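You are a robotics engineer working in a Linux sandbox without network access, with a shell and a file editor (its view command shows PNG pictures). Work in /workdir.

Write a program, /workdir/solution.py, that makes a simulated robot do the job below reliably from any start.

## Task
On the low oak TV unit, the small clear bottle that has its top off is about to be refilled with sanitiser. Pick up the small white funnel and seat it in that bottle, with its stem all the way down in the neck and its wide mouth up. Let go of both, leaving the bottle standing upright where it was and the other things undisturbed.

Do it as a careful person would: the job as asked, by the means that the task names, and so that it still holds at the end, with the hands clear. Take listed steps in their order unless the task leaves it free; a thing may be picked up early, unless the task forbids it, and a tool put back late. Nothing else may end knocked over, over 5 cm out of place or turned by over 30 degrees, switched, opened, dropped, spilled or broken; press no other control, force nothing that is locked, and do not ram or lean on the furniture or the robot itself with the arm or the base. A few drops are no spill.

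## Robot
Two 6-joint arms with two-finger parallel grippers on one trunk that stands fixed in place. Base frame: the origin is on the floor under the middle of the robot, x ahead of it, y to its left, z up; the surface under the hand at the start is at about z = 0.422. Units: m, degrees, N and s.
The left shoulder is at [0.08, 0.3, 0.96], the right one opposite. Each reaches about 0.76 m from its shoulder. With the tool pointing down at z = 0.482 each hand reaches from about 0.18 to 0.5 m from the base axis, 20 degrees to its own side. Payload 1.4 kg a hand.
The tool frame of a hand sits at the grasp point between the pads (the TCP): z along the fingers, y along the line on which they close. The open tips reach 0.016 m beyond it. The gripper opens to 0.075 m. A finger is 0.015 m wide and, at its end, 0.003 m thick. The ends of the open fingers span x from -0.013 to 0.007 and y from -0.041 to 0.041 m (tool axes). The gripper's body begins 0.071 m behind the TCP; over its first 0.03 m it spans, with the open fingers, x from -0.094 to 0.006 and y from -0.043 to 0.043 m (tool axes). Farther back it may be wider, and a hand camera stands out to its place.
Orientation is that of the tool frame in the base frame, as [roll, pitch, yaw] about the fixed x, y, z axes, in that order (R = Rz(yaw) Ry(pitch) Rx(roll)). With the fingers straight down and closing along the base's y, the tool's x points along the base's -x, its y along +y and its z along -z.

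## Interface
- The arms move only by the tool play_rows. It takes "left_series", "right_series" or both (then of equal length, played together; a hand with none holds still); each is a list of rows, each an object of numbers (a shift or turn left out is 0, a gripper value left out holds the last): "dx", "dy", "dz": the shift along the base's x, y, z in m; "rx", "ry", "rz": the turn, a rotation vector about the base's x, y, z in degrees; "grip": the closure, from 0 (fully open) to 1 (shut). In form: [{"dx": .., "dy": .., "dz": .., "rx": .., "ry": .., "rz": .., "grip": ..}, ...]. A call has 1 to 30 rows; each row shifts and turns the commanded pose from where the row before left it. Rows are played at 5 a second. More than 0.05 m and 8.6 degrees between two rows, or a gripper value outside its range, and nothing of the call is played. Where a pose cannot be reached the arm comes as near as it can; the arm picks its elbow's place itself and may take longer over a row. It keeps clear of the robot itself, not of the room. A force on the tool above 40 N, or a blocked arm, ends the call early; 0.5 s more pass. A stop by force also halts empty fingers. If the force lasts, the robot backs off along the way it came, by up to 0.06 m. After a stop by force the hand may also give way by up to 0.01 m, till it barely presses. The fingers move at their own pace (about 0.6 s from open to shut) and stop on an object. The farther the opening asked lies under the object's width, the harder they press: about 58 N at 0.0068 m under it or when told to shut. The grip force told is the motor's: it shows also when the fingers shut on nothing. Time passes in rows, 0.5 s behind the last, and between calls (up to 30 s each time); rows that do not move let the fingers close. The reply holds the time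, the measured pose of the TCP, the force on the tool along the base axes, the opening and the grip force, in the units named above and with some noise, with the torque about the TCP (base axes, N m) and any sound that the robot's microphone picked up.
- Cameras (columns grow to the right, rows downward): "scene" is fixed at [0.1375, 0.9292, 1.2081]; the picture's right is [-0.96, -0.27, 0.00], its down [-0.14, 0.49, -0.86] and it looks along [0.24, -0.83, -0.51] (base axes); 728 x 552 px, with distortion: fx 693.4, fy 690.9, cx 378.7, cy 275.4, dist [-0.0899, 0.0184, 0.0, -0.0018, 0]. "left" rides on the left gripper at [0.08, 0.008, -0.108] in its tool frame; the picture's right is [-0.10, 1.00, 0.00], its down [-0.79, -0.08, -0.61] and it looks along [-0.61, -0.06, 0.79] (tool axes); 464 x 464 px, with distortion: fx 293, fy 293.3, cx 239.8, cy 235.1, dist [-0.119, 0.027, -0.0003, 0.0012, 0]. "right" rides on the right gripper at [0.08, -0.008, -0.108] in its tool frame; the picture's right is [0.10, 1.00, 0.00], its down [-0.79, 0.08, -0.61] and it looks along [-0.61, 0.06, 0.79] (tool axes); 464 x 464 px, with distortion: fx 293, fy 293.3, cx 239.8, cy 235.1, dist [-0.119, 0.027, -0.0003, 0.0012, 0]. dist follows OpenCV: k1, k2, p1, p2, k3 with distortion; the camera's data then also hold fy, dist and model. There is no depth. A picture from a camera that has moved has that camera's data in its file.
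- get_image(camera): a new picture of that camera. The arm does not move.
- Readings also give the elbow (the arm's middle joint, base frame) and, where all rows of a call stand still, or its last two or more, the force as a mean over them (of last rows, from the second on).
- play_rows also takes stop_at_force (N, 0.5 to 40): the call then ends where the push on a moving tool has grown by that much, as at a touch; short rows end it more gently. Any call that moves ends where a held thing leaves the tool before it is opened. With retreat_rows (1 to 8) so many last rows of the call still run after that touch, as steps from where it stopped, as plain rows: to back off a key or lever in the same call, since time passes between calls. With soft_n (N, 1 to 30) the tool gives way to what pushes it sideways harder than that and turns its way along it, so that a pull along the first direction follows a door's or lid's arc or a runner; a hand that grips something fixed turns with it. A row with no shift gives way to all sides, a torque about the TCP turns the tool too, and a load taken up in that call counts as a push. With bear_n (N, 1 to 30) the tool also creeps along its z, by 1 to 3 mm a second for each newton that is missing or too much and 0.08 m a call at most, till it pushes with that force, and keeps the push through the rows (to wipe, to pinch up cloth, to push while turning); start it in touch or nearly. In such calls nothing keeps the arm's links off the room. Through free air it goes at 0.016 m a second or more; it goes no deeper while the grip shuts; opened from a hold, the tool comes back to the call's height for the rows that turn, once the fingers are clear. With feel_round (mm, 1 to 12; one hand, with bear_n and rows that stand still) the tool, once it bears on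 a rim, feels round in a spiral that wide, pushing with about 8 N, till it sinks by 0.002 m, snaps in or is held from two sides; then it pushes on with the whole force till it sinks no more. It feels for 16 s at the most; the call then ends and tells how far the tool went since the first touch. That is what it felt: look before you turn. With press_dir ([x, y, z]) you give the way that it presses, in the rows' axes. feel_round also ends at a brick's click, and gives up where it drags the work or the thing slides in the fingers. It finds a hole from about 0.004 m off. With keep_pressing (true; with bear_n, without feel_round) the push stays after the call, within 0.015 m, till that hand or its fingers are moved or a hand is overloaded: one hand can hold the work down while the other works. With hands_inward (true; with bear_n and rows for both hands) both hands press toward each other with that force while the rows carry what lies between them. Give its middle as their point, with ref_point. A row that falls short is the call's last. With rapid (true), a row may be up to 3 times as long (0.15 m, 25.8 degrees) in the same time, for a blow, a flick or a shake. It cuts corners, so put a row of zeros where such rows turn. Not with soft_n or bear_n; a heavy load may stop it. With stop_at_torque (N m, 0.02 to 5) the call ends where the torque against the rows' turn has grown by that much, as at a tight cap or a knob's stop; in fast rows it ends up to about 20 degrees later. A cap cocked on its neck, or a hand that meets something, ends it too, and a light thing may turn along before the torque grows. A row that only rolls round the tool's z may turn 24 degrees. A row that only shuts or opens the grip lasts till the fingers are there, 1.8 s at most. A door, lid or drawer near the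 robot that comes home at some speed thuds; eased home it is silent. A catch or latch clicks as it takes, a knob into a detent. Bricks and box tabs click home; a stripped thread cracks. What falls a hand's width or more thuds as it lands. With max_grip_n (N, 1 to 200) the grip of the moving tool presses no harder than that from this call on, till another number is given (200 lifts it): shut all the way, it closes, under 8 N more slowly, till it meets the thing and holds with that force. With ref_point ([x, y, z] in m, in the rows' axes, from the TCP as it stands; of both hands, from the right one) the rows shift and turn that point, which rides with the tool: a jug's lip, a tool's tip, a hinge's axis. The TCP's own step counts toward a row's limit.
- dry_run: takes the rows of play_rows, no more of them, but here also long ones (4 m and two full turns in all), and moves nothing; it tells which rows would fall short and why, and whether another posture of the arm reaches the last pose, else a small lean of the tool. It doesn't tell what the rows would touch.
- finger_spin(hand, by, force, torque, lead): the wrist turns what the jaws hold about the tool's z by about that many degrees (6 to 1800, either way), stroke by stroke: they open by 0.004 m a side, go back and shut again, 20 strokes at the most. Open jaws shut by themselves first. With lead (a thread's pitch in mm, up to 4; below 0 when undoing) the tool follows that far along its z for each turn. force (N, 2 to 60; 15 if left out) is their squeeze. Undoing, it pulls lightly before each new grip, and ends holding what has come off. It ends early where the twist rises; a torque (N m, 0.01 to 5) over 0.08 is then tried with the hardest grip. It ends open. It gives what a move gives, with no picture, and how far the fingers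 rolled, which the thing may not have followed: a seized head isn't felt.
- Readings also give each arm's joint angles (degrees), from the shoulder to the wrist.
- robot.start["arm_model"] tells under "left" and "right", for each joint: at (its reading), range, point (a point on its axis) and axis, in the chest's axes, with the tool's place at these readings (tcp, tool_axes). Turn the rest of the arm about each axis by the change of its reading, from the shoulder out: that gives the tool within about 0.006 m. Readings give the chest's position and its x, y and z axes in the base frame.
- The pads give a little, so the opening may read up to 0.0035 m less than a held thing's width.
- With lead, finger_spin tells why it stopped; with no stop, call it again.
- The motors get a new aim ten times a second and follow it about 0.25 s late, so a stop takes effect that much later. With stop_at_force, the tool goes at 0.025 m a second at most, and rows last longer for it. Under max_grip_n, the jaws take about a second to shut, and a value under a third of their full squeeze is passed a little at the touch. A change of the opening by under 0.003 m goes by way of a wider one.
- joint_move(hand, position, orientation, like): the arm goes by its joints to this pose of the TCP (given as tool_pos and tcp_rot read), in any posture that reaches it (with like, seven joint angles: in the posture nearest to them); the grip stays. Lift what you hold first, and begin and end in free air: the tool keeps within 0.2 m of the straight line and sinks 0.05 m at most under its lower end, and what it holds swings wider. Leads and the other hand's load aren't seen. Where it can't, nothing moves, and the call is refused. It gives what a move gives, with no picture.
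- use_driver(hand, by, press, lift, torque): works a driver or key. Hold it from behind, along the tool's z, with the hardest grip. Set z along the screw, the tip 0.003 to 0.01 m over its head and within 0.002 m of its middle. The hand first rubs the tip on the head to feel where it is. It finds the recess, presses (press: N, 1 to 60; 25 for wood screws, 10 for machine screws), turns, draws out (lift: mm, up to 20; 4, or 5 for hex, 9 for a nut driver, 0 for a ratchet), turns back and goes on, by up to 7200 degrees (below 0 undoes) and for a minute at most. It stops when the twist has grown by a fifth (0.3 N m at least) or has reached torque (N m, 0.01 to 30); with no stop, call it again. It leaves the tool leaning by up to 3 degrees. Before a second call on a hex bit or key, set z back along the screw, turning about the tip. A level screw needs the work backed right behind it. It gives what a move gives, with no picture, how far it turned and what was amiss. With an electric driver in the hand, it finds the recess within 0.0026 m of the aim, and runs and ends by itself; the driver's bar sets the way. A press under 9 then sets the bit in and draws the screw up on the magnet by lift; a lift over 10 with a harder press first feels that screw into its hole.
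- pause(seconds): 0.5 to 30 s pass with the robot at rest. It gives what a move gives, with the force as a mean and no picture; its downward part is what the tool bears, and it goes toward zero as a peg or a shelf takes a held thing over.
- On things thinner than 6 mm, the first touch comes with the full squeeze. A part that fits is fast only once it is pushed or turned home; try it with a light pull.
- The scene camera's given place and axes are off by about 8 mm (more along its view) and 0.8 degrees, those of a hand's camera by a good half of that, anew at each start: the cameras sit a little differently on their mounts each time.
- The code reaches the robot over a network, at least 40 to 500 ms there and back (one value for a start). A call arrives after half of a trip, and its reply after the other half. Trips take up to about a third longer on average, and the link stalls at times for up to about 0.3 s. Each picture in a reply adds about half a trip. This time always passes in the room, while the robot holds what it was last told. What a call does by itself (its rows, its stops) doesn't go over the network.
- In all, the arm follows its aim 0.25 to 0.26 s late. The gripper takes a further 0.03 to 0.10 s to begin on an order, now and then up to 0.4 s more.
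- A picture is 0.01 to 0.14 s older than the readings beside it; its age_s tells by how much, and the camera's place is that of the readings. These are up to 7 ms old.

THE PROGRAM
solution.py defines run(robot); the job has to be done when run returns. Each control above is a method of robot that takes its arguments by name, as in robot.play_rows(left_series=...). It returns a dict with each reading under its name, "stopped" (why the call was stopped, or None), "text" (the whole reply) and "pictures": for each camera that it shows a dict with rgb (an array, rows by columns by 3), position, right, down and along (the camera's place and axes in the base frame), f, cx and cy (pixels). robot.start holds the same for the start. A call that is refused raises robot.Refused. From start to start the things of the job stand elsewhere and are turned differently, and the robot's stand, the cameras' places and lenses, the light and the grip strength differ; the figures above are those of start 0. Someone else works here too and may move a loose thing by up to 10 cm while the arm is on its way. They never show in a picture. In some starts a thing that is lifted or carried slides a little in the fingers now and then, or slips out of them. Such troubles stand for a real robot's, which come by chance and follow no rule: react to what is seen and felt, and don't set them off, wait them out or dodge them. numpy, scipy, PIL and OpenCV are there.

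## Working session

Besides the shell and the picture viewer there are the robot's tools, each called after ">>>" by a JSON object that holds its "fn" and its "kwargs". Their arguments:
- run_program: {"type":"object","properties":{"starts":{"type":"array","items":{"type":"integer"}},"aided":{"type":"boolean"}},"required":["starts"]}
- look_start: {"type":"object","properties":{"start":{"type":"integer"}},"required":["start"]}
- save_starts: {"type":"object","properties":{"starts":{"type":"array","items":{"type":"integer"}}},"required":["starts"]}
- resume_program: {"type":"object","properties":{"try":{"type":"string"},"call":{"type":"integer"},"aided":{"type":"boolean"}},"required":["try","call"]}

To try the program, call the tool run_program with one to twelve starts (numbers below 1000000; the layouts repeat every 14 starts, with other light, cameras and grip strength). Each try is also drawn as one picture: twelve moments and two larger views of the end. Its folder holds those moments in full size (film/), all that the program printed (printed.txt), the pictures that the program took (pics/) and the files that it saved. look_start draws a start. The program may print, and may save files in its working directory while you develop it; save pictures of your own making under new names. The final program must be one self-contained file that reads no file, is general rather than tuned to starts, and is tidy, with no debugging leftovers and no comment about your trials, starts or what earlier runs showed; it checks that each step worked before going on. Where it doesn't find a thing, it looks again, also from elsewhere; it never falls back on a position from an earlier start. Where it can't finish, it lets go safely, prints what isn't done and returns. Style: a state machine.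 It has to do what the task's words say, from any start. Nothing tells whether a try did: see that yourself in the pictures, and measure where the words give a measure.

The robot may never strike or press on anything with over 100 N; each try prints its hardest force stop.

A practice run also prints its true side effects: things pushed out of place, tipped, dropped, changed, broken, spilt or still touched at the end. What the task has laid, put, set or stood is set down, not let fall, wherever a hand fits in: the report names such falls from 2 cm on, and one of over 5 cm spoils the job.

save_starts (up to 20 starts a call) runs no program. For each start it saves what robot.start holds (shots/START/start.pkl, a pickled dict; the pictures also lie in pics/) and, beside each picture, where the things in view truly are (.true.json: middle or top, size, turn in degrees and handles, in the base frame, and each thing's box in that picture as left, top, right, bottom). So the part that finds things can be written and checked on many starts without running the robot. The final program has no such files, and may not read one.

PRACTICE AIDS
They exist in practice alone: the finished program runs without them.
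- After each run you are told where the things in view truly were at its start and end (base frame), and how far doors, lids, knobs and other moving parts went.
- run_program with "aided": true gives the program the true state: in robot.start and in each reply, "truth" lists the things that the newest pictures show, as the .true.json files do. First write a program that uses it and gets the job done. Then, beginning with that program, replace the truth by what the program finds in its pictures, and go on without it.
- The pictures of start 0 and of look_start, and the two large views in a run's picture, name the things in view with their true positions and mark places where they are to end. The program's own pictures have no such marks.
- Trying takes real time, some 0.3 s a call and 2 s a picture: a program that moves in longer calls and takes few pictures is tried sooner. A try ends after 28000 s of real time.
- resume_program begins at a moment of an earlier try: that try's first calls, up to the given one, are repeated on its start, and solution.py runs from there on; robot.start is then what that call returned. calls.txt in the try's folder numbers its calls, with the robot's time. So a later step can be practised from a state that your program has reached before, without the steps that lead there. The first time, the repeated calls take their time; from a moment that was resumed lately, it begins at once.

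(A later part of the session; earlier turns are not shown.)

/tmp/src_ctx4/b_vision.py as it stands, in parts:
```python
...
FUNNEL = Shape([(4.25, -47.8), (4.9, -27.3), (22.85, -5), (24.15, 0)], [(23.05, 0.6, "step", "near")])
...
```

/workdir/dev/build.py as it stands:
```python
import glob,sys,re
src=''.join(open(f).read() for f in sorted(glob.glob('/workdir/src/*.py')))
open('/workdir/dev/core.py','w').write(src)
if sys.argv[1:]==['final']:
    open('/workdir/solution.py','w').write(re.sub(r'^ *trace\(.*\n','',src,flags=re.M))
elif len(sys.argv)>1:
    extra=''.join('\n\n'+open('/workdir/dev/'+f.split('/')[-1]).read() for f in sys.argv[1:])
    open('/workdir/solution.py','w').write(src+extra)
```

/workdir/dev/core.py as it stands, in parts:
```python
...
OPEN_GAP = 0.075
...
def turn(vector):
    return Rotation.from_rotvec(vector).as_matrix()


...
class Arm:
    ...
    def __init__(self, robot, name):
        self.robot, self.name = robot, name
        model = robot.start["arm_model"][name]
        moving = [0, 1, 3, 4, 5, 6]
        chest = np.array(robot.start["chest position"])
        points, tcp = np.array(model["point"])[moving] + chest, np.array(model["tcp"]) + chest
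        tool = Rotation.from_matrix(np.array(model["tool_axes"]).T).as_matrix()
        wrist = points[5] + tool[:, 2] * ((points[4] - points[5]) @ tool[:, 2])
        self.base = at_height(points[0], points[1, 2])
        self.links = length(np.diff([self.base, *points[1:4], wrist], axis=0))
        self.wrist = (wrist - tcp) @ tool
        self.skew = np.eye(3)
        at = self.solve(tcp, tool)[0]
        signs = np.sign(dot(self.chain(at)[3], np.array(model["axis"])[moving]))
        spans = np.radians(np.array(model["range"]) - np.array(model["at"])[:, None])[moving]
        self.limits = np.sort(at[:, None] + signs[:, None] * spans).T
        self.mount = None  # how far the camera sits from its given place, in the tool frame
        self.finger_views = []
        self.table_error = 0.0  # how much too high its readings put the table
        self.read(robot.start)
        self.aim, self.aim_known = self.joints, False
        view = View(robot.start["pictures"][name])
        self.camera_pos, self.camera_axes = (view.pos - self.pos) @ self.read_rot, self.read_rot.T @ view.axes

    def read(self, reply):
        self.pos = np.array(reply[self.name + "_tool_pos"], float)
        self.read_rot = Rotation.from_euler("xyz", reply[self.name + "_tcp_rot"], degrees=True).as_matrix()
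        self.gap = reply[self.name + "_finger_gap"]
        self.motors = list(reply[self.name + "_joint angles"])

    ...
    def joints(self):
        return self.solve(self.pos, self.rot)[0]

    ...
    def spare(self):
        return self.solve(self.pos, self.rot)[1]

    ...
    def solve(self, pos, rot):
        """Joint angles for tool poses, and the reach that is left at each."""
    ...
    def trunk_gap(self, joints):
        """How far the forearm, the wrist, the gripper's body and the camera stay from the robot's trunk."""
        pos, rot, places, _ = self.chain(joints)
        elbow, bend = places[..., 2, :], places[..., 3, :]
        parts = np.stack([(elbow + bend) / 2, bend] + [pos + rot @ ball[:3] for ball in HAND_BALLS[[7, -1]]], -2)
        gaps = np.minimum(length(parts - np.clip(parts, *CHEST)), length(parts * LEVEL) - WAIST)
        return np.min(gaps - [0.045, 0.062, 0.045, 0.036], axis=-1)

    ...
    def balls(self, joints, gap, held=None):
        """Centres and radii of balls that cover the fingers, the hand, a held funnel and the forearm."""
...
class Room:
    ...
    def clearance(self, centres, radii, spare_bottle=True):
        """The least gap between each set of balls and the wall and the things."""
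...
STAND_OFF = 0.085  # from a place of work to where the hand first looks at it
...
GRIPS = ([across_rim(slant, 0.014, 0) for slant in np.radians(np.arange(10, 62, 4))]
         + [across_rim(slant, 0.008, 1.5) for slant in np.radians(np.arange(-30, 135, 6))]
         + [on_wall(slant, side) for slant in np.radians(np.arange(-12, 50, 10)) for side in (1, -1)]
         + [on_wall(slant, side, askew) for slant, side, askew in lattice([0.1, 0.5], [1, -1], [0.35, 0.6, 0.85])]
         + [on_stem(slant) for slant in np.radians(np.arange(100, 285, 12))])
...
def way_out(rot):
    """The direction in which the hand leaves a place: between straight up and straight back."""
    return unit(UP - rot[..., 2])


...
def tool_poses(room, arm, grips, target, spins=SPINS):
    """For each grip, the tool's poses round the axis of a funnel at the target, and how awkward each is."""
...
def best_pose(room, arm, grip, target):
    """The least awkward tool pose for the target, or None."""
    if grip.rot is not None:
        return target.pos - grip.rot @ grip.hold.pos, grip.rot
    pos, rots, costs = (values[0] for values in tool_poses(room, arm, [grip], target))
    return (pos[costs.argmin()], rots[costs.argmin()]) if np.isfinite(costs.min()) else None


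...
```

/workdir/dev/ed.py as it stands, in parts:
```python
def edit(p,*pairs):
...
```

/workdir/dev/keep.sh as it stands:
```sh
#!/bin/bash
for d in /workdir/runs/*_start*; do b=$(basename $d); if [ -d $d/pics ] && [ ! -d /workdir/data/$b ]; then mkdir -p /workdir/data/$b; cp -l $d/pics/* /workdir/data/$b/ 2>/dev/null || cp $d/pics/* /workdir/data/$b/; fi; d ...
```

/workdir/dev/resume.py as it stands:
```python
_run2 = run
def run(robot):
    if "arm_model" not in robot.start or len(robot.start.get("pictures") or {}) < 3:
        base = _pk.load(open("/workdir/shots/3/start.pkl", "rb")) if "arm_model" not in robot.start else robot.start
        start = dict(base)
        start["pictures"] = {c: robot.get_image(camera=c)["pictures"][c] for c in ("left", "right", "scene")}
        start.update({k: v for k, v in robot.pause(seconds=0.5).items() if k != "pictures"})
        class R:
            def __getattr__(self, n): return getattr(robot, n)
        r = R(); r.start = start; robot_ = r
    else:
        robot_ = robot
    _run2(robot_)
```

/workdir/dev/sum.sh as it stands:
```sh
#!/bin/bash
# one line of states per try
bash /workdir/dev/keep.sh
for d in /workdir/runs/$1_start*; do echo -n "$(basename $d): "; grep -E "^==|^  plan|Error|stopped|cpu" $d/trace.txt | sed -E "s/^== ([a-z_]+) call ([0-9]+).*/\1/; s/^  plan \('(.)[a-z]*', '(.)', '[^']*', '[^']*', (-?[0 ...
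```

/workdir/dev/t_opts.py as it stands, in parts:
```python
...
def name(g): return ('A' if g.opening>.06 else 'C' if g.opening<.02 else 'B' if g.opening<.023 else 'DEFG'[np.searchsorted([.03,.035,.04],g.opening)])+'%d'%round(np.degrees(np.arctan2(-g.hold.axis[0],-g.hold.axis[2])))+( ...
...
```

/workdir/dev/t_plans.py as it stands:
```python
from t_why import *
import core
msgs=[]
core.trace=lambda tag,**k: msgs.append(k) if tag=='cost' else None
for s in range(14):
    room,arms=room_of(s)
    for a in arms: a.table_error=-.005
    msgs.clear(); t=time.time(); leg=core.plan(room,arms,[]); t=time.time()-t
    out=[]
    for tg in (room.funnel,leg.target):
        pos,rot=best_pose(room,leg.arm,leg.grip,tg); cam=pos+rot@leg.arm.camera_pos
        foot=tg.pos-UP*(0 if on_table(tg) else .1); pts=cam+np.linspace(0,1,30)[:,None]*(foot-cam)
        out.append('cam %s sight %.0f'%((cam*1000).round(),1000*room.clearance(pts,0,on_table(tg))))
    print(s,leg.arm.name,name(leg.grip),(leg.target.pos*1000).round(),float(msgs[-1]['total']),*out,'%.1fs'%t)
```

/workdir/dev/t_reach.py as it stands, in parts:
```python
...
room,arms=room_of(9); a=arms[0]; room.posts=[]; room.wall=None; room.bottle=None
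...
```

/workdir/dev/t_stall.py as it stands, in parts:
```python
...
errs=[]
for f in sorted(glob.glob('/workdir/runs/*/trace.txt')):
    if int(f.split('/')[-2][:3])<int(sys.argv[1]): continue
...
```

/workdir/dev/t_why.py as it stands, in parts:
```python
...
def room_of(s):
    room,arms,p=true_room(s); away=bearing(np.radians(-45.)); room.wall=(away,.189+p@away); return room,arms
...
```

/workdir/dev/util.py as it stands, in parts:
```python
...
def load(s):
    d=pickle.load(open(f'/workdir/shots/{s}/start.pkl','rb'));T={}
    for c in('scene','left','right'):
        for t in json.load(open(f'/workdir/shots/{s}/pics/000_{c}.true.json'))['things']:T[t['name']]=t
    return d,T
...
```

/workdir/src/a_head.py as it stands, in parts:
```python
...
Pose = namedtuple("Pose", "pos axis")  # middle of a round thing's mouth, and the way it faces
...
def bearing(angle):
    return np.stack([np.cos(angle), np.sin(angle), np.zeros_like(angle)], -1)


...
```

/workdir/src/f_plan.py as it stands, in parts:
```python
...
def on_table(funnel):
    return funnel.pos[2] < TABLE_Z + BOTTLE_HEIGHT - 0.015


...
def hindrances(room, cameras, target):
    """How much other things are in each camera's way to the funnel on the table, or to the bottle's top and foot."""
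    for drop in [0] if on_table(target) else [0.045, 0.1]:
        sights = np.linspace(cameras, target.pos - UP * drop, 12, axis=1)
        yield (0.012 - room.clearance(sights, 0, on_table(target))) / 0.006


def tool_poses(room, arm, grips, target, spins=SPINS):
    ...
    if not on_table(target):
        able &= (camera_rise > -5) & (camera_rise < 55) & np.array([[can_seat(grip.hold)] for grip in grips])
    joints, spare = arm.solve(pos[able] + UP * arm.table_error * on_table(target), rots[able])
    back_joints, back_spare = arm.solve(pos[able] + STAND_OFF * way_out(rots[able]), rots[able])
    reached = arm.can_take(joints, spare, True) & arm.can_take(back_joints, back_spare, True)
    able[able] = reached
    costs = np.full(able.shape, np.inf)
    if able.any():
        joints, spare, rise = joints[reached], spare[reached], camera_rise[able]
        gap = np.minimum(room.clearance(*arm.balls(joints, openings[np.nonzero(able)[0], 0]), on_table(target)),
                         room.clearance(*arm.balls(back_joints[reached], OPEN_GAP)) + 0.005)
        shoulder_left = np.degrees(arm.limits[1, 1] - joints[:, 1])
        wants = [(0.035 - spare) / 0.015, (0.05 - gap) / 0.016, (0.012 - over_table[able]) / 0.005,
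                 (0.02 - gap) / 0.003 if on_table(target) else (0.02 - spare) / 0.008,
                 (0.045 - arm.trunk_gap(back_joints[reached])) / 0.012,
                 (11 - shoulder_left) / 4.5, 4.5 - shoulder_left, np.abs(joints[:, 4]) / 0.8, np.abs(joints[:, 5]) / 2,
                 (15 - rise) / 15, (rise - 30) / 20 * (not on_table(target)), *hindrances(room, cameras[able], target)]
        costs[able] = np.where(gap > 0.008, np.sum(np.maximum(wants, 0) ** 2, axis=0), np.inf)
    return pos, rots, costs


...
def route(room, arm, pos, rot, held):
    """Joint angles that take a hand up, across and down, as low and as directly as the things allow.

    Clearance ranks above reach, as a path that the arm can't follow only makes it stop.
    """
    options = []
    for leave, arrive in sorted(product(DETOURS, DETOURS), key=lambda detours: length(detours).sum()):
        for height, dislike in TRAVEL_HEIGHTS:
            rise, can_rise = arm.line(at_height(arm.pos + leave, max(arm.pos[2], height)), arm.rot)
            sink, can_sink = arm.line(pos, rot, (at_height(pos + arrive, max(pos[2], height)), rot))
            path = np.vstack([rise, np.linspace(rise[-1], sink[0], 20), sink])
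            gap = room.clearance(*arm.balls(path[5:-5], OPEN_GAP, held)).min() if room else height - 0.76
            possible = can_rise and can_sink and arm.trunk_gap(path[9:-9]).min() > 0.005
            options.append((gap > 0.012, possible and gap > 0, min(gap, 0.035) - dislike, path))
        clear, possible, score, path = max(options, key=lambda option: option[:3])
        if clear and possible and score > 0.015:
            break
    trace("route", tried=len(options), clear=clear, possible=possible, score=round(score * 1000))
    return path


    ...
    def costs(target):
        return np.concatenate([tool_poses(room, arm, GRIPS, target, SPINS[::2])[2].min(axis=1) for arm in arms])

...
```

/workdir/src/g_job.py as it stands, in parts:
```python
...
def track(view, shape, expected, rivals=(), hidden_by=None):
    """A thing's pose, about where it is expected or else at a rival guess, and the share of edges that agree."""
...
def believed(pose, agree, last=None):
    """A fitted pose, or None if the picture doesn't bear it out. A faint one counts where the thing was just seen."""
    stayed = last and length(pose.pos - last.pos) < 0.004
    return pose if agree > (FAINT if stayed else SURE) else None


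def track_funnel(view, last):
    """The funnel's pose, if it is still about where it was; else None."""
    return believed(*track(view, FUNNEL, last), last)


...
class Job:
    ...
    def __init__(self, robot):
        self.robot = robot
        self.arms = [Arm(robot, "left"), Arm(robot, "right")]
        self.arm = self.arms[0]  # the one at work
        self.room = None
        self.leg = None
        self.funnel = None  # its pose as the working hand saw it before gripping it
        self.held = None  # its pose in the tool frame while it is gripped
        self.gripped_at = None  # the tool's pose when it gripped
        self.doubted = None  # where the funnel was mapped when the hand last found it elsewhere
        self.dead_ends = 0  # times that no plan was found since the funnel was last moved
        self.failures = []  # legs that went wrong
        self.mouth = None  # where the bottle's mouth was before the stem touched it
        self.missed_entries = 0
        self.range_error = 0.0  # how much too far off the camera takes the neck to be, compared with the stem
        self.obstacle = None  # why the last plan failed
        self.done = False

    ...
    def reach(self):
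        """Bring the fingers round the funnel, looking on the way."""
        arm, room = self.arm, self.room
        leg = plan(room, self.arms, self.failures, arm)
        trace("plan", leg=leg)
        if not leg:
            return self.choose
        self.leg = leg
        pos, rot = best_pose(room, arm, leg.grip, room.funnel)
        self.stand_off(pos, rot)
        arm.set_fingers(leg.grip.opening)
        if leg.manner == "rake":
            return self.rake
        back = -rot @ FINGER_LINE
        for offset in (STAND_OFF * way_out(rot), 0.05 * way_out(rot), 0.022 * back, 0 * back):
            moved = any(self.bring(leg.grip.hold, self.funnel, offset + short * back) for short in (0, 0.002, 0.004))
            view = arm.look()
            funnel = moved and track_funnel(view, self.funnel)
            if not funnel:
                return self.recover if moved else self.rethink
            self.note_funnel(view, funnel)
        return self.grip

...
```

```bash
cd /workdir/dev; cat > t_near.py <<'E'
from t_why import *
import core,re
core.trace=lambda tag,**k: None
np.set_printoptions(precision=3)
out=[]
for f in sorted(glob.glob('/workdir/runs/0[2-9]*/log.pkl')):
    t=f.split('/')[-2]
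    if int(t[:3])<int(sys.argv[1]): continue
    L=pickle.load(open(f,'rb'))
    if 'arm_model' not in L['start']: continue
    s=int(t.split('start')[1])%14; room,arms=room_of(s); arms={a.name:a for a in arms}
    states=[(int(m[2]),m[1]) for m in re.finditer(r'== (\w+) call (\d+)',open(f.replace('log.pkl','trace.txt')).read())]
    prev=L['start']; best=(1,)
    for i,(n,k,r) in enumerate(L['log']):
        for side,a in arms.items():
            rows=k.get(side+'_series')
            if rows and len(rows)>3:
                a.read(prev); p,R=a.pos,a.rot; P=[];Rs=[]
                for row in rows:
                    p=p+[row.get(c,0) for c in('dx','dy','dz')]; R=turn(np.radians([row.get(c,0) for c in('rx','ry','rz')]))@R; P.append(p);Rs.append(R)
                g=room.clearance(*a.balls(a.solve(np.array(P),np.array(Rs))[0],a.gap),False)
                st=[s_ for c,s_ in states if c<=i][-1]
                best=min(best,(round(g.min()*1000)/1000,i,st,side,str(P[g.argmin()])))
        if 'left_tool_pos' in r: prev=r
    out.append((best,t,s))
print(len(out),np.percentile([o[0][0] for o in out],[5,10,25,50]))
for o in sorted(out)[:22]: print(o)
E
timeout 550 python3 t_near.py 25
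```

```text
93 [0.001 0.004 0.011 0.021]
((-0.014, 58, 'insert', 'right', '[ 0.603 -0.112  0.588]'), '025_start55', 13)
((-0.002, 111, 'carry', 'right', '[ 0.603 -0.113  0.618]'), '036_start83', 13)
((-0.002, 211, 'insert', 'right', '[ 0.599 -0.122  0.566]'), '027_start67', 11)
((0.0, 15, 'approach', 'right', '[ 0.361 -0.165  0.642]'), '055_start2023', 7)
((0.0, 172, 'insert', 'right', '[ 0.593 -0.135  0.6  ]'), '036_start81', 11)
((0.001, 4, 'survey', 'right', '[ 0.465 -0.222  0.779]'), '052_start2024', 8)
((0.002, 290, 'insert', 'right', '[ 0.585 -0.122  0.555]'), '037_start1411', 11)
((0.003, 21, 'reach', 'left', '[0.598 0.141 0.478]'), '040_start114', 2)
((0.004, 62, 'insert', 'right', '[ 0.593 -0.124  0.561]'), '037_start1439', 11)
((0.004, 181, 'carry', 'right', '[ 0.489 -0.091  0.633]'), '051_start2007', 5)
((0.005, 60, 'insert', 'right', '[ 0.609 -0.095  0.55 ]'), '027_start69', 13)
((0.005, 158, 'insert', 'right', '[ 0.594 -0.107  0.573]'), '052_start2018', 2)
((0.006, 35, 'carry', 'right', '[ 0.484 -0.078  0.635]'), '048_start131', 5)
((0.006, 228, 'insert', 'right', '[ 0.579 -0.091  0.586]'), '042_start114', 2)
((0.008, 27, 'rake', 'left', '[0.613 0.139 0.469]'), '039_start114', 2)
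((0.008, 106, 'insert', 'right', '[ 0.585 -0.09   0.591]'), '051_start2004', 2)
((0.008, 180, 'align', 'right', '[ 0.584 -0.092  0.602]'), '041_start86', 2)
((0.009, 33, 'carry', 'right', '[ 0.487 -0.081  0.636]'), '026_start61', 5)
((0.009, 74, 'grip', 'left', '[0.512 0.046 0.443]'), '026_start58', 2)
((0.009, 105, 'insert', 'right', '[ 0.593 -0.091  0.565]'), '037_start1416', 2)
((0.009, 108, 'insert', 'right', '[ 0.584 -0.092  0.592]'), '037_start1402', 2)
((0.01, 72, 'grip', 'right', '[ 0.463 -0.088  0.458]'), '048_start134', 8)
```

```bash
cd /workdir/dev; python3 - <<'E'
from ed import edit
edit('f_plan.py',('(0.02 - gap) / 0.003 if','(0.027 - gap) / 0.004 if'))
E
python3 build.py hook.py resume.py; timeout 300 python3 t_plans.py | cut -c1-40
```

```text
0 left A30 [486. -17. 538.] 0.3 cam [423
1 left A42 [354. -67. 538.] 0.2 cam [363
2 left A38 [479.  18. 470.] 15.4 cam [41
3 left B8- [435.  63. 538.] 7.5 cam [476
4 left A42 [453. -35. 538.] 0.4 cam [459
5 right A38 [541. -94. 538.] 4.0 cam [31
6 left A46 [ 414. -107.  538.] 1.7 cam [
7 left A46 [499.  15. 538.] 1.4 cam [470
8 right A38 [557. -91. 538.] 5.1 cam [29
9 left A42 [477.  87. 538.] 1.0 cam [483
10 left B38+ [ 452. -163.  538.] 4.1 cam
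11 right A46 [ 626. -129.  538.] 7.3 cam
12 left A30 [330. -32. 538.] 0.6 cam [42
13 right B28+ [639. -97. 538.] 9.6 cam [
```

>>> {"fn": "resume_program", "kwargs": {"try": "052_start2023", "call": 67, "aided": true}}

```text
start 2023: the program ran to its end; ended at 578 s after 115 calls; force stops 0; side effects: none; picture: runs/056_start2023/film.png
truly, at the start (base frame, m): small funnel middle [0.602, 0.188, 0.445], turned -130.0 degrees; small white-topped spray bottle middle [0.499, 0.015, 0.467], turned -10.0 degrees; large black pump head middle [0.409, -0.158, 0.654], slid to -0.0 (shut 0.0, open 0.014); large black pump top middle [0.405, -0.163, 0.531], turned 165.0 degrees; large black-topped pump bottle middle [0.405, -0.163, 0.52], turned 165.0 degrees; small pink pump middle [0.565, -0.005, 0.533], slid to -0.0 (shut 0.0, open 0.006); pink pump top middle [0.561, -0.001, 0.474], turned -41.0 degrees; small pink-topped lotion bottle middle [0.561, -0.001, 0.467], turned -41.0 degrees; pink spray button middle [0.623, 0.057, 0.533], slid to -0.0 (shut 0.0, open 0.005); pink spray top middle [0.623, 0.057, 0.475], turned -35.0 degrees; small pink-topped spray bottle middle [0.623, 0.057, 0.467], turned -35.0 degrees
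truly, at the end (base frame, m): small funnel middle [0.498, 0.015, 0.515], turned 17.0 degrees; small white-topped spray bottle middle [0.498, 0.015, 0.467], turned -10.0 degrees; large black pump head middle [0.409, -0.158, 0.654], slid to -0.0 (shut 0.0, open 0.014); large black pump top middle [0.405, -0.163, 0.531], turned 165.0 degrees; large black-topped pump bottle middle [0.405, -0.163, 0.52], turned 165.0 degrees
truly, parts that move: large black pump head slides from 0 (shut) to 14 (open) mm: -0 at the start, -0 to -0 on the way, -0 at the end; small pink pump slides from 0 (shut) to 6 (open) mm: -0 at the start, -0 to -0 on the way, -0 at the end; pink spray button slides from 0 (shut) to 5 (open) mm: -0 at the start, -0 to -0 on the way, -0 at the end; white spray button slides from 0 (shut) to 5 (open) mm: -0 at the start, -0 to -0 on the way, -0 at the end
Done: the funnel is seated in the bottle.
```

```bash
cd /workdir; bash dev/sum.sh 056; grep -E "plan|cost|stopped|range|route" runs/056_start2023/trace.txt | grep -v "tried 5 " | cut -c1-150
```

```text
056_start2023: survey choose (rB-12>538) approach reach (rE29>444) recover survey choose (rB-12>538) approach reach (rE29>444) recover survey choose (rB-12>538) approach reach (rE29>444) grip choose (rE28>538) carry align enter insert check finish cpu 182 t=565
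  route tried 125 clear True possible True score 13
  route tried 125 clear True possible True score 13
  route tried 125 clear True possible True score 13
  route tried 125 clear True possible True score 13
  route tried 125 clear True possible True score 13
  cost total 22.0 rest 0.0
  plan ('right', 'B', '[-4.6 -21.4 16.2]', '[18.5 -45.4 -87.2]', -12, '[492.4 13.5 538.5][0.0 0.0]')
  route tried 10 clear True possible True score 28
  cost total 29.9 rest 14.0
  plan ('right', 'E', '[6.4 17.5 19.7]', '[-23.0 87.8 -42.0]', 29, '[413.7 -10.6 444.2]<yaw 90 tilt 67>')
  route tried 15 clear True possible True score 28
  cost total 19.4 rest 0.0
  plan ('right', 'B', '[-4.6 -21.4 16.2]', '[18.5 -45.4 -87.2]', -12, '[491.9 15.6 538.5][0.0 0.0]')
  route tried 10 clear True possible True score 28
  cost total 30.0 rest 14.1
  plan ('right', 'E', '[6.4 17.5 19.7]', '[-23.0 87.8 -42.0]', 29, '[416.7 -10.8 444.2]<yaw 90 tilt 67>')
  route tried 15 clear True possible True score 28
  cost total 24.7 rest 0.0
  plan ('right', 'B', '[-4.6 -21.4 16.2]', '[18.5 -45.4 -87.2]', -12, '[492.9 13.1 538.5][0.0 0.0]')
  route tried 10 clear True possible True score 28
  cost total 30.1 rest 14.0
  plan ('right', 'E', '[6.4 17.5 19.7]', '[-23.0 87.8 -42.0]', 29, '[418.0 -4.1 444.2]<yaw 90 tilt 67>')
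  route tried 15 clear True possible True score 26
  cost total 2.6 rest 0.0
  plan ('right', 'E', '[4.2 19.1 11.7]', '[-40.6 50.8 -76.0]', 28, '[489.3 17.8 538.5][0.0 0.0]')
```

```bash
cd /workdir; grep -vE "follow|route|cost|room" runs/056_start2023/trace.txt | sed -E "s/ TB\[499, 15\] t0//" | cut -c1-150 | sed -n '3,48p'; cd dev; cat > t_tmp.py <<'E'
from t_why import *
import core
core.trace=lambda tag,**k: None
room,arms=room_of(3); a=arms[1]; a.table_error=-.005
for g in GRIPS[7:12]:
    pos,rot=best_pose(room,a,g,room.funnel) or (None,None)
    if pos is None: continue
    j=a.solve(pos,rot)[0]; jb=a.solve(pos+STAND_OFF*way_out(rot),rot)[0]
    print(name(g),tool_poses(room,a,[g],room.funnel)[2].min(),room.clearance(*a.balls(j[None],g.opening))*1000,room.clearance(*a.balls(jb[None],OPEN_GAP))*1000,a.trunk_gap(jb)*1000)
E
python3 t_tmp.py
```

```text
  plan ('right', 'B', '[-4.6 -21.4 16.2]', '[18.5 -45.4 -87.2]', -12, '[492.4 13.5 538.5][0.0 0.0]')
== approach call 15 t=251 right [281.1 -302.2 800.7] gap 75.0 held None
  #17 find_near F 0.99 [354.6 -33.1 449.9]<yaw -125 tilt 71> d[-0.3 6.9 5.7]  TF[373, -24, 435] t67
== reach call 17 t=258 right [307.7 -48.3 534.1] gap 75.0 held None
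  plan ('right', 'E', '[6.4 17.5 19.7]', '[-23.0 87.8 -42.0]', 29, '[413.7 -10.6 444.2]<yaw 90 tilt 67>')
  #22 track F 0.30 [367.2 -38.6 463.1]<yaw -122 tilt 71> d[15.7 -1.2 15.5]  TF[373, -24, 435] t67
== recover call 22 t=282 right [342.8 -22.2 549.0] gap 34.6 held None
== survey call 26 t=290 right [330.3 -25.4 627.0] gap 74.7 held None
== choose call 38 t=314 right [281.7 -300.5 800.0] gap 74.7 held None
  plan ('right', 'B', '[-4.6 -21.4 16.2]', '[18.5 -45.4 -87.2]', -12, '[491.9 15.6 538.5][0.0 0.0]')
== approach call 38 t=314 right [281.7 -300.5 800.0] gap 74.7 held None
  #40 find_near F 0.98 [356.4 -33.3 451.3]<yaw -125 tilt 72> d[1.2 9.5 7.2]  TF[373, -24, 435] t67
== reach call 40 t=350 right [307.1 -51.0 533.9] gap 74.7 held None
  plan ('right', 'E', '[6.4 17.5 19.7]', '[-23.0 87.8 -42.0]', 29, '[416.7 -10.8 444.2]<yaw 90 tilt 67>')
  #45 track F 0.31 [367.0 -37.5 461.3]<yaw -120 tilt 71> d[14.5 1.3 13.1]  TF[373, -24, 435] t67
== recover call 45 t=375 right [344.3 -24.3 549.8] gap 34.8 held None
== survey call 49 t=383 right [331.7 -26.2 628.6] gap 74.6 held None
== choose call 61 t=407 right [281.5 -302.4 801.0] gap 74.6 held None
  plan ('right', 'B', '[-4.6 -21.4 16.2]', '[18.5 -45.4 -87.2]', -12, '[492.9 13.1 538.5][0.0 0.0]')
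== approach call 61 t=407 right [281.5 -302.4 801.0] gap 74.6 held None
  #63 find_near F 1.00 [355.5 -33.4 450.5]<yaw -126 tilt 71> d[-0.8 8.6 6.4]  TF[373, -24, 435] t67
== reach call 63 t=444 right [305.3 -50.8 530.9] gap 74.6 held None
  plan ('right', 'E', '[6.4 17.5 19.7]', '[-23.0 87.8 -42.0]', 29, '[418.0 -4.1 444.2]<yaw 90 tilt 67>')
  #68 track F 0.97 [368.0 -41.6 449.5]<yaw -124 tilt 68> d[15.2 -4.2 1.4]  TF[373, -24, 435] t67
  #70 track F 0.99 [364.9 -41.4 446.5]<yaw -124 tilt 67> d[-2.9 0.4 -3.0]  TF[373, -24, 435] t67
  #72 track F 0.95 [361.3 -39.5 447.2]<yaw -124 tilt 68> d[-3.7 2.0 0.7]  TF[373, -24, 435] t67
  #74 track F 0.92 [360.8 -40.8 447.7]<yaw -124 tilt 67> d[-0.4 -1.3 0.5]  TF[373, -24, 435] t67
== grip call 74 t=475 right [358.3 -22.2 465.3] gap 34.9 held None
  grip miss [0.5 -0.2 -1.9]
  shut gap 0.0109
  #81 track F 0.86 [355.2 -42.1 471.9]<yaw -148 tilt 43> d[-3.5 -0.8 5.9]  TF[368, -35, 450] t41
== choose call 81 t=487 right [356.1 -22.5 483.4] gap 4.1 held [4.2 19.1 11.7]<yaw 129 tilt 139>
  plan ('right', 'E', '[4.2 19.1 11.7]', '[-40.6 50.8 -76.0]', 28, '[489.3 17.8 538.5][0.0 0.0]')
== carry call 81 t=487 right [356.1 -22.5 483.4] gap 4.1 held [4.2 19.1 11.7]<yaw 129 tilt 139>
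  #85 track F 0.88 [460.4 24.0 616.6][-0.4 -0.6] d[0.2 -0.3 0.1]  TF[460, 17, 586] t2
  #85 find_near B 0.93 [500.3 26.4 521.0][-1.6 -2.7] d[11.0 8.6 8.0]  TF[460, 17, 586] t2
  #85 track B 0.93 [500.3 26.4 521.0][-1.6 -2.7] d[-0.0 0.0 0.0]  TF[460, 17, 586] t2
== align call 85 t=511 right [439.7 14.3 617.5] gap 4.1 held [3.9 19.1 11.9]<yaw 130 tilt 140>
  #87 track F 0.81 [497.7 21.4 595.1][-0.1 0.1] d[0.1 -0.2 -0.1]  TF[498, 15, 566] t1
  #87 track B 0.93 [497.8 21.5 518.5][0.1 0.1] d[0.3 -0.4 -0.3]  TF[498, 15, 566] t1
  neck depth -29.4 miss [-0.3 0.1 29.4] tilt 0.1
  #89 track F 0.77 [497.2 20.1 577.9][-0.2 0.4] d[0.1 -0.2 -0.2]  TF[497, 14, 549] t1
  #89 track B 0.95 [497.6 21.8 519.1][-0.0 0.2] d[-0.2 0.3 0.6]  TF[497, 14, 549] t1
  neck depth -11.6 miss [-0.6 -1.8 11.6] tilt 0.3
== enter call 89 t=516 right [476.3 10.9 579.5] gap 4.1 held [3.6 19.0 12.3]<yaw 130 tilt 140>
  enter miss [8.9 -0.9] height 11.6
A38 14.025178876358767 [15.2] [26.7] 136.88621203734326
A42 7.244117051119084 [20.8] [26.7] 126.9489531131795
A46 8.075955292198524 [19.5] [28.8] 117.52989810329585
A50 10.172849756704853 [18.2] [28.] 108.40491518726033
A54 14.20702324506826 [16.3] [33.9] 99.82652186906367
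```

```bash
cd /workdir/dev; python3 - <<'E'
from ed import edit
edit('f_plan.py',
(('        joints, spare, rise = joints[reached]','        costs[able] = np.where'),
'''        joints, back_joints, spare, rise = joints[reached], back_joints[reached], spare[reached], camera_rise[able]
        back_gap = room.clearance(*arm.balls(back_joints, OPEN_GAP))
        gap = room.clearance(*arm.balls(joints, openings[np.nonzero(able)[0], 0]), on_table(target))
        gap = np.minimum(gap, back_gap + 0.005)
        shoulder_left = np.degrees(arm.limits[1, 1] - joints[:, 1])
        wants = [(0.035 - spare) / 0.015, (0.05 - gap) / 0.016, (0.012 - over_table[able]) / 0.005,
                 (0.045 - arm.trunk_gap(back_joints)) / 0.012, (11 - shoulder_left) / 4.5, 4.5 - shoulder_left,
                 np.abs(joints[:, 4]) / 0.8, np.abs(joints[:, 5]) / 2, (15 - rise) / 15,
                 *hindrances(room, cameras[able], target)]
        if on_table(target):
            wants += [(0.02 - gap) / 0.003, (0.025 - back_gap) / 0.004]
        else:
            wants += [(0.02 - spare) / 0.008, (rise - 30) / 20]
'''),
('height - 0.76','height - 0.745'))
edit('g_job.py',
('''    return believed(*track(view, FUNNEL, last), last)
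''','''    rivals = [Pose(last.pos + 0.016 * way, last.axis) for way in bearing(np.arange(6) * np.pi / 3) @ view.axes.T]
    return believed(*track(view, FUNNEL, last, rivals), last)
'''),
('''                return self.recover if moved else self.rethink
''','''                self.lost_funnel += 1
                return self.recover if moved and self.lost_funnel < 2 else self.rethink
'''),
('''        self.dead_ends = 0  # times''','''        self.lost_funnel = 0  # times that a reaching hand didn't find it again
        self.dead_ends = 0  # times'''))
E
grep -n "self.axes\|def project" -A1 ../src/b_vision.py | head -20; python3 build.py hook.py; timeout 300 python3 t_plans.py | cut -c1-40;  sed -i 's/grep -E "^==|^  plan|Error|stopped|cpu"/grep -E "^==|^  plan|Error|stopped|cpu|clear False|possible False"/' sum.sh
```

```text
22:        self.axes = u @ vt
23-        self.focal = np.array([picture["f"], picture.get("fy", picture["f"])], float)
--
46:    def project(self, points):
47:        local = (points - self.pos) @ self.axes
48-        flat = np.clip(local[..., :2] / np.maximum(local[..., 2:], 1e-3), -2, 2)
0 left A30 [486. -17. 538.] 0.3 cam [423
1 left A42 [354. -67. 538.] 0.2 cam [363
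2 left A38 [479.  18. 470.] 15.4 cam [41
3 right A46 [435.  63. 538.] 4.9 cam [37
4 left A42 [453. -35. 538.] 0.4 cam [459
5 right A38 [541. -94. 538.] 4.0 cam [31
6 left A46 [ 414. -107.  538.] 1.7 cam [
7 left A46 [499.  15. 538.] 1.4 cam [470
8 right A38 [557. -91. 538.] 5.1 cam [29
9 left A42 [477.  87. 538.] 1.0 cam [483
10 left B38+ [ 452. -163.  538.] 4.1 cam
11 right A46 [ 626. -129.  538.] 7.3 cam
12 left A30 [330. -32. 538.] 0.6 cam [42
13 right B28+ [639. -97. 538.] 9.6 cam [
```

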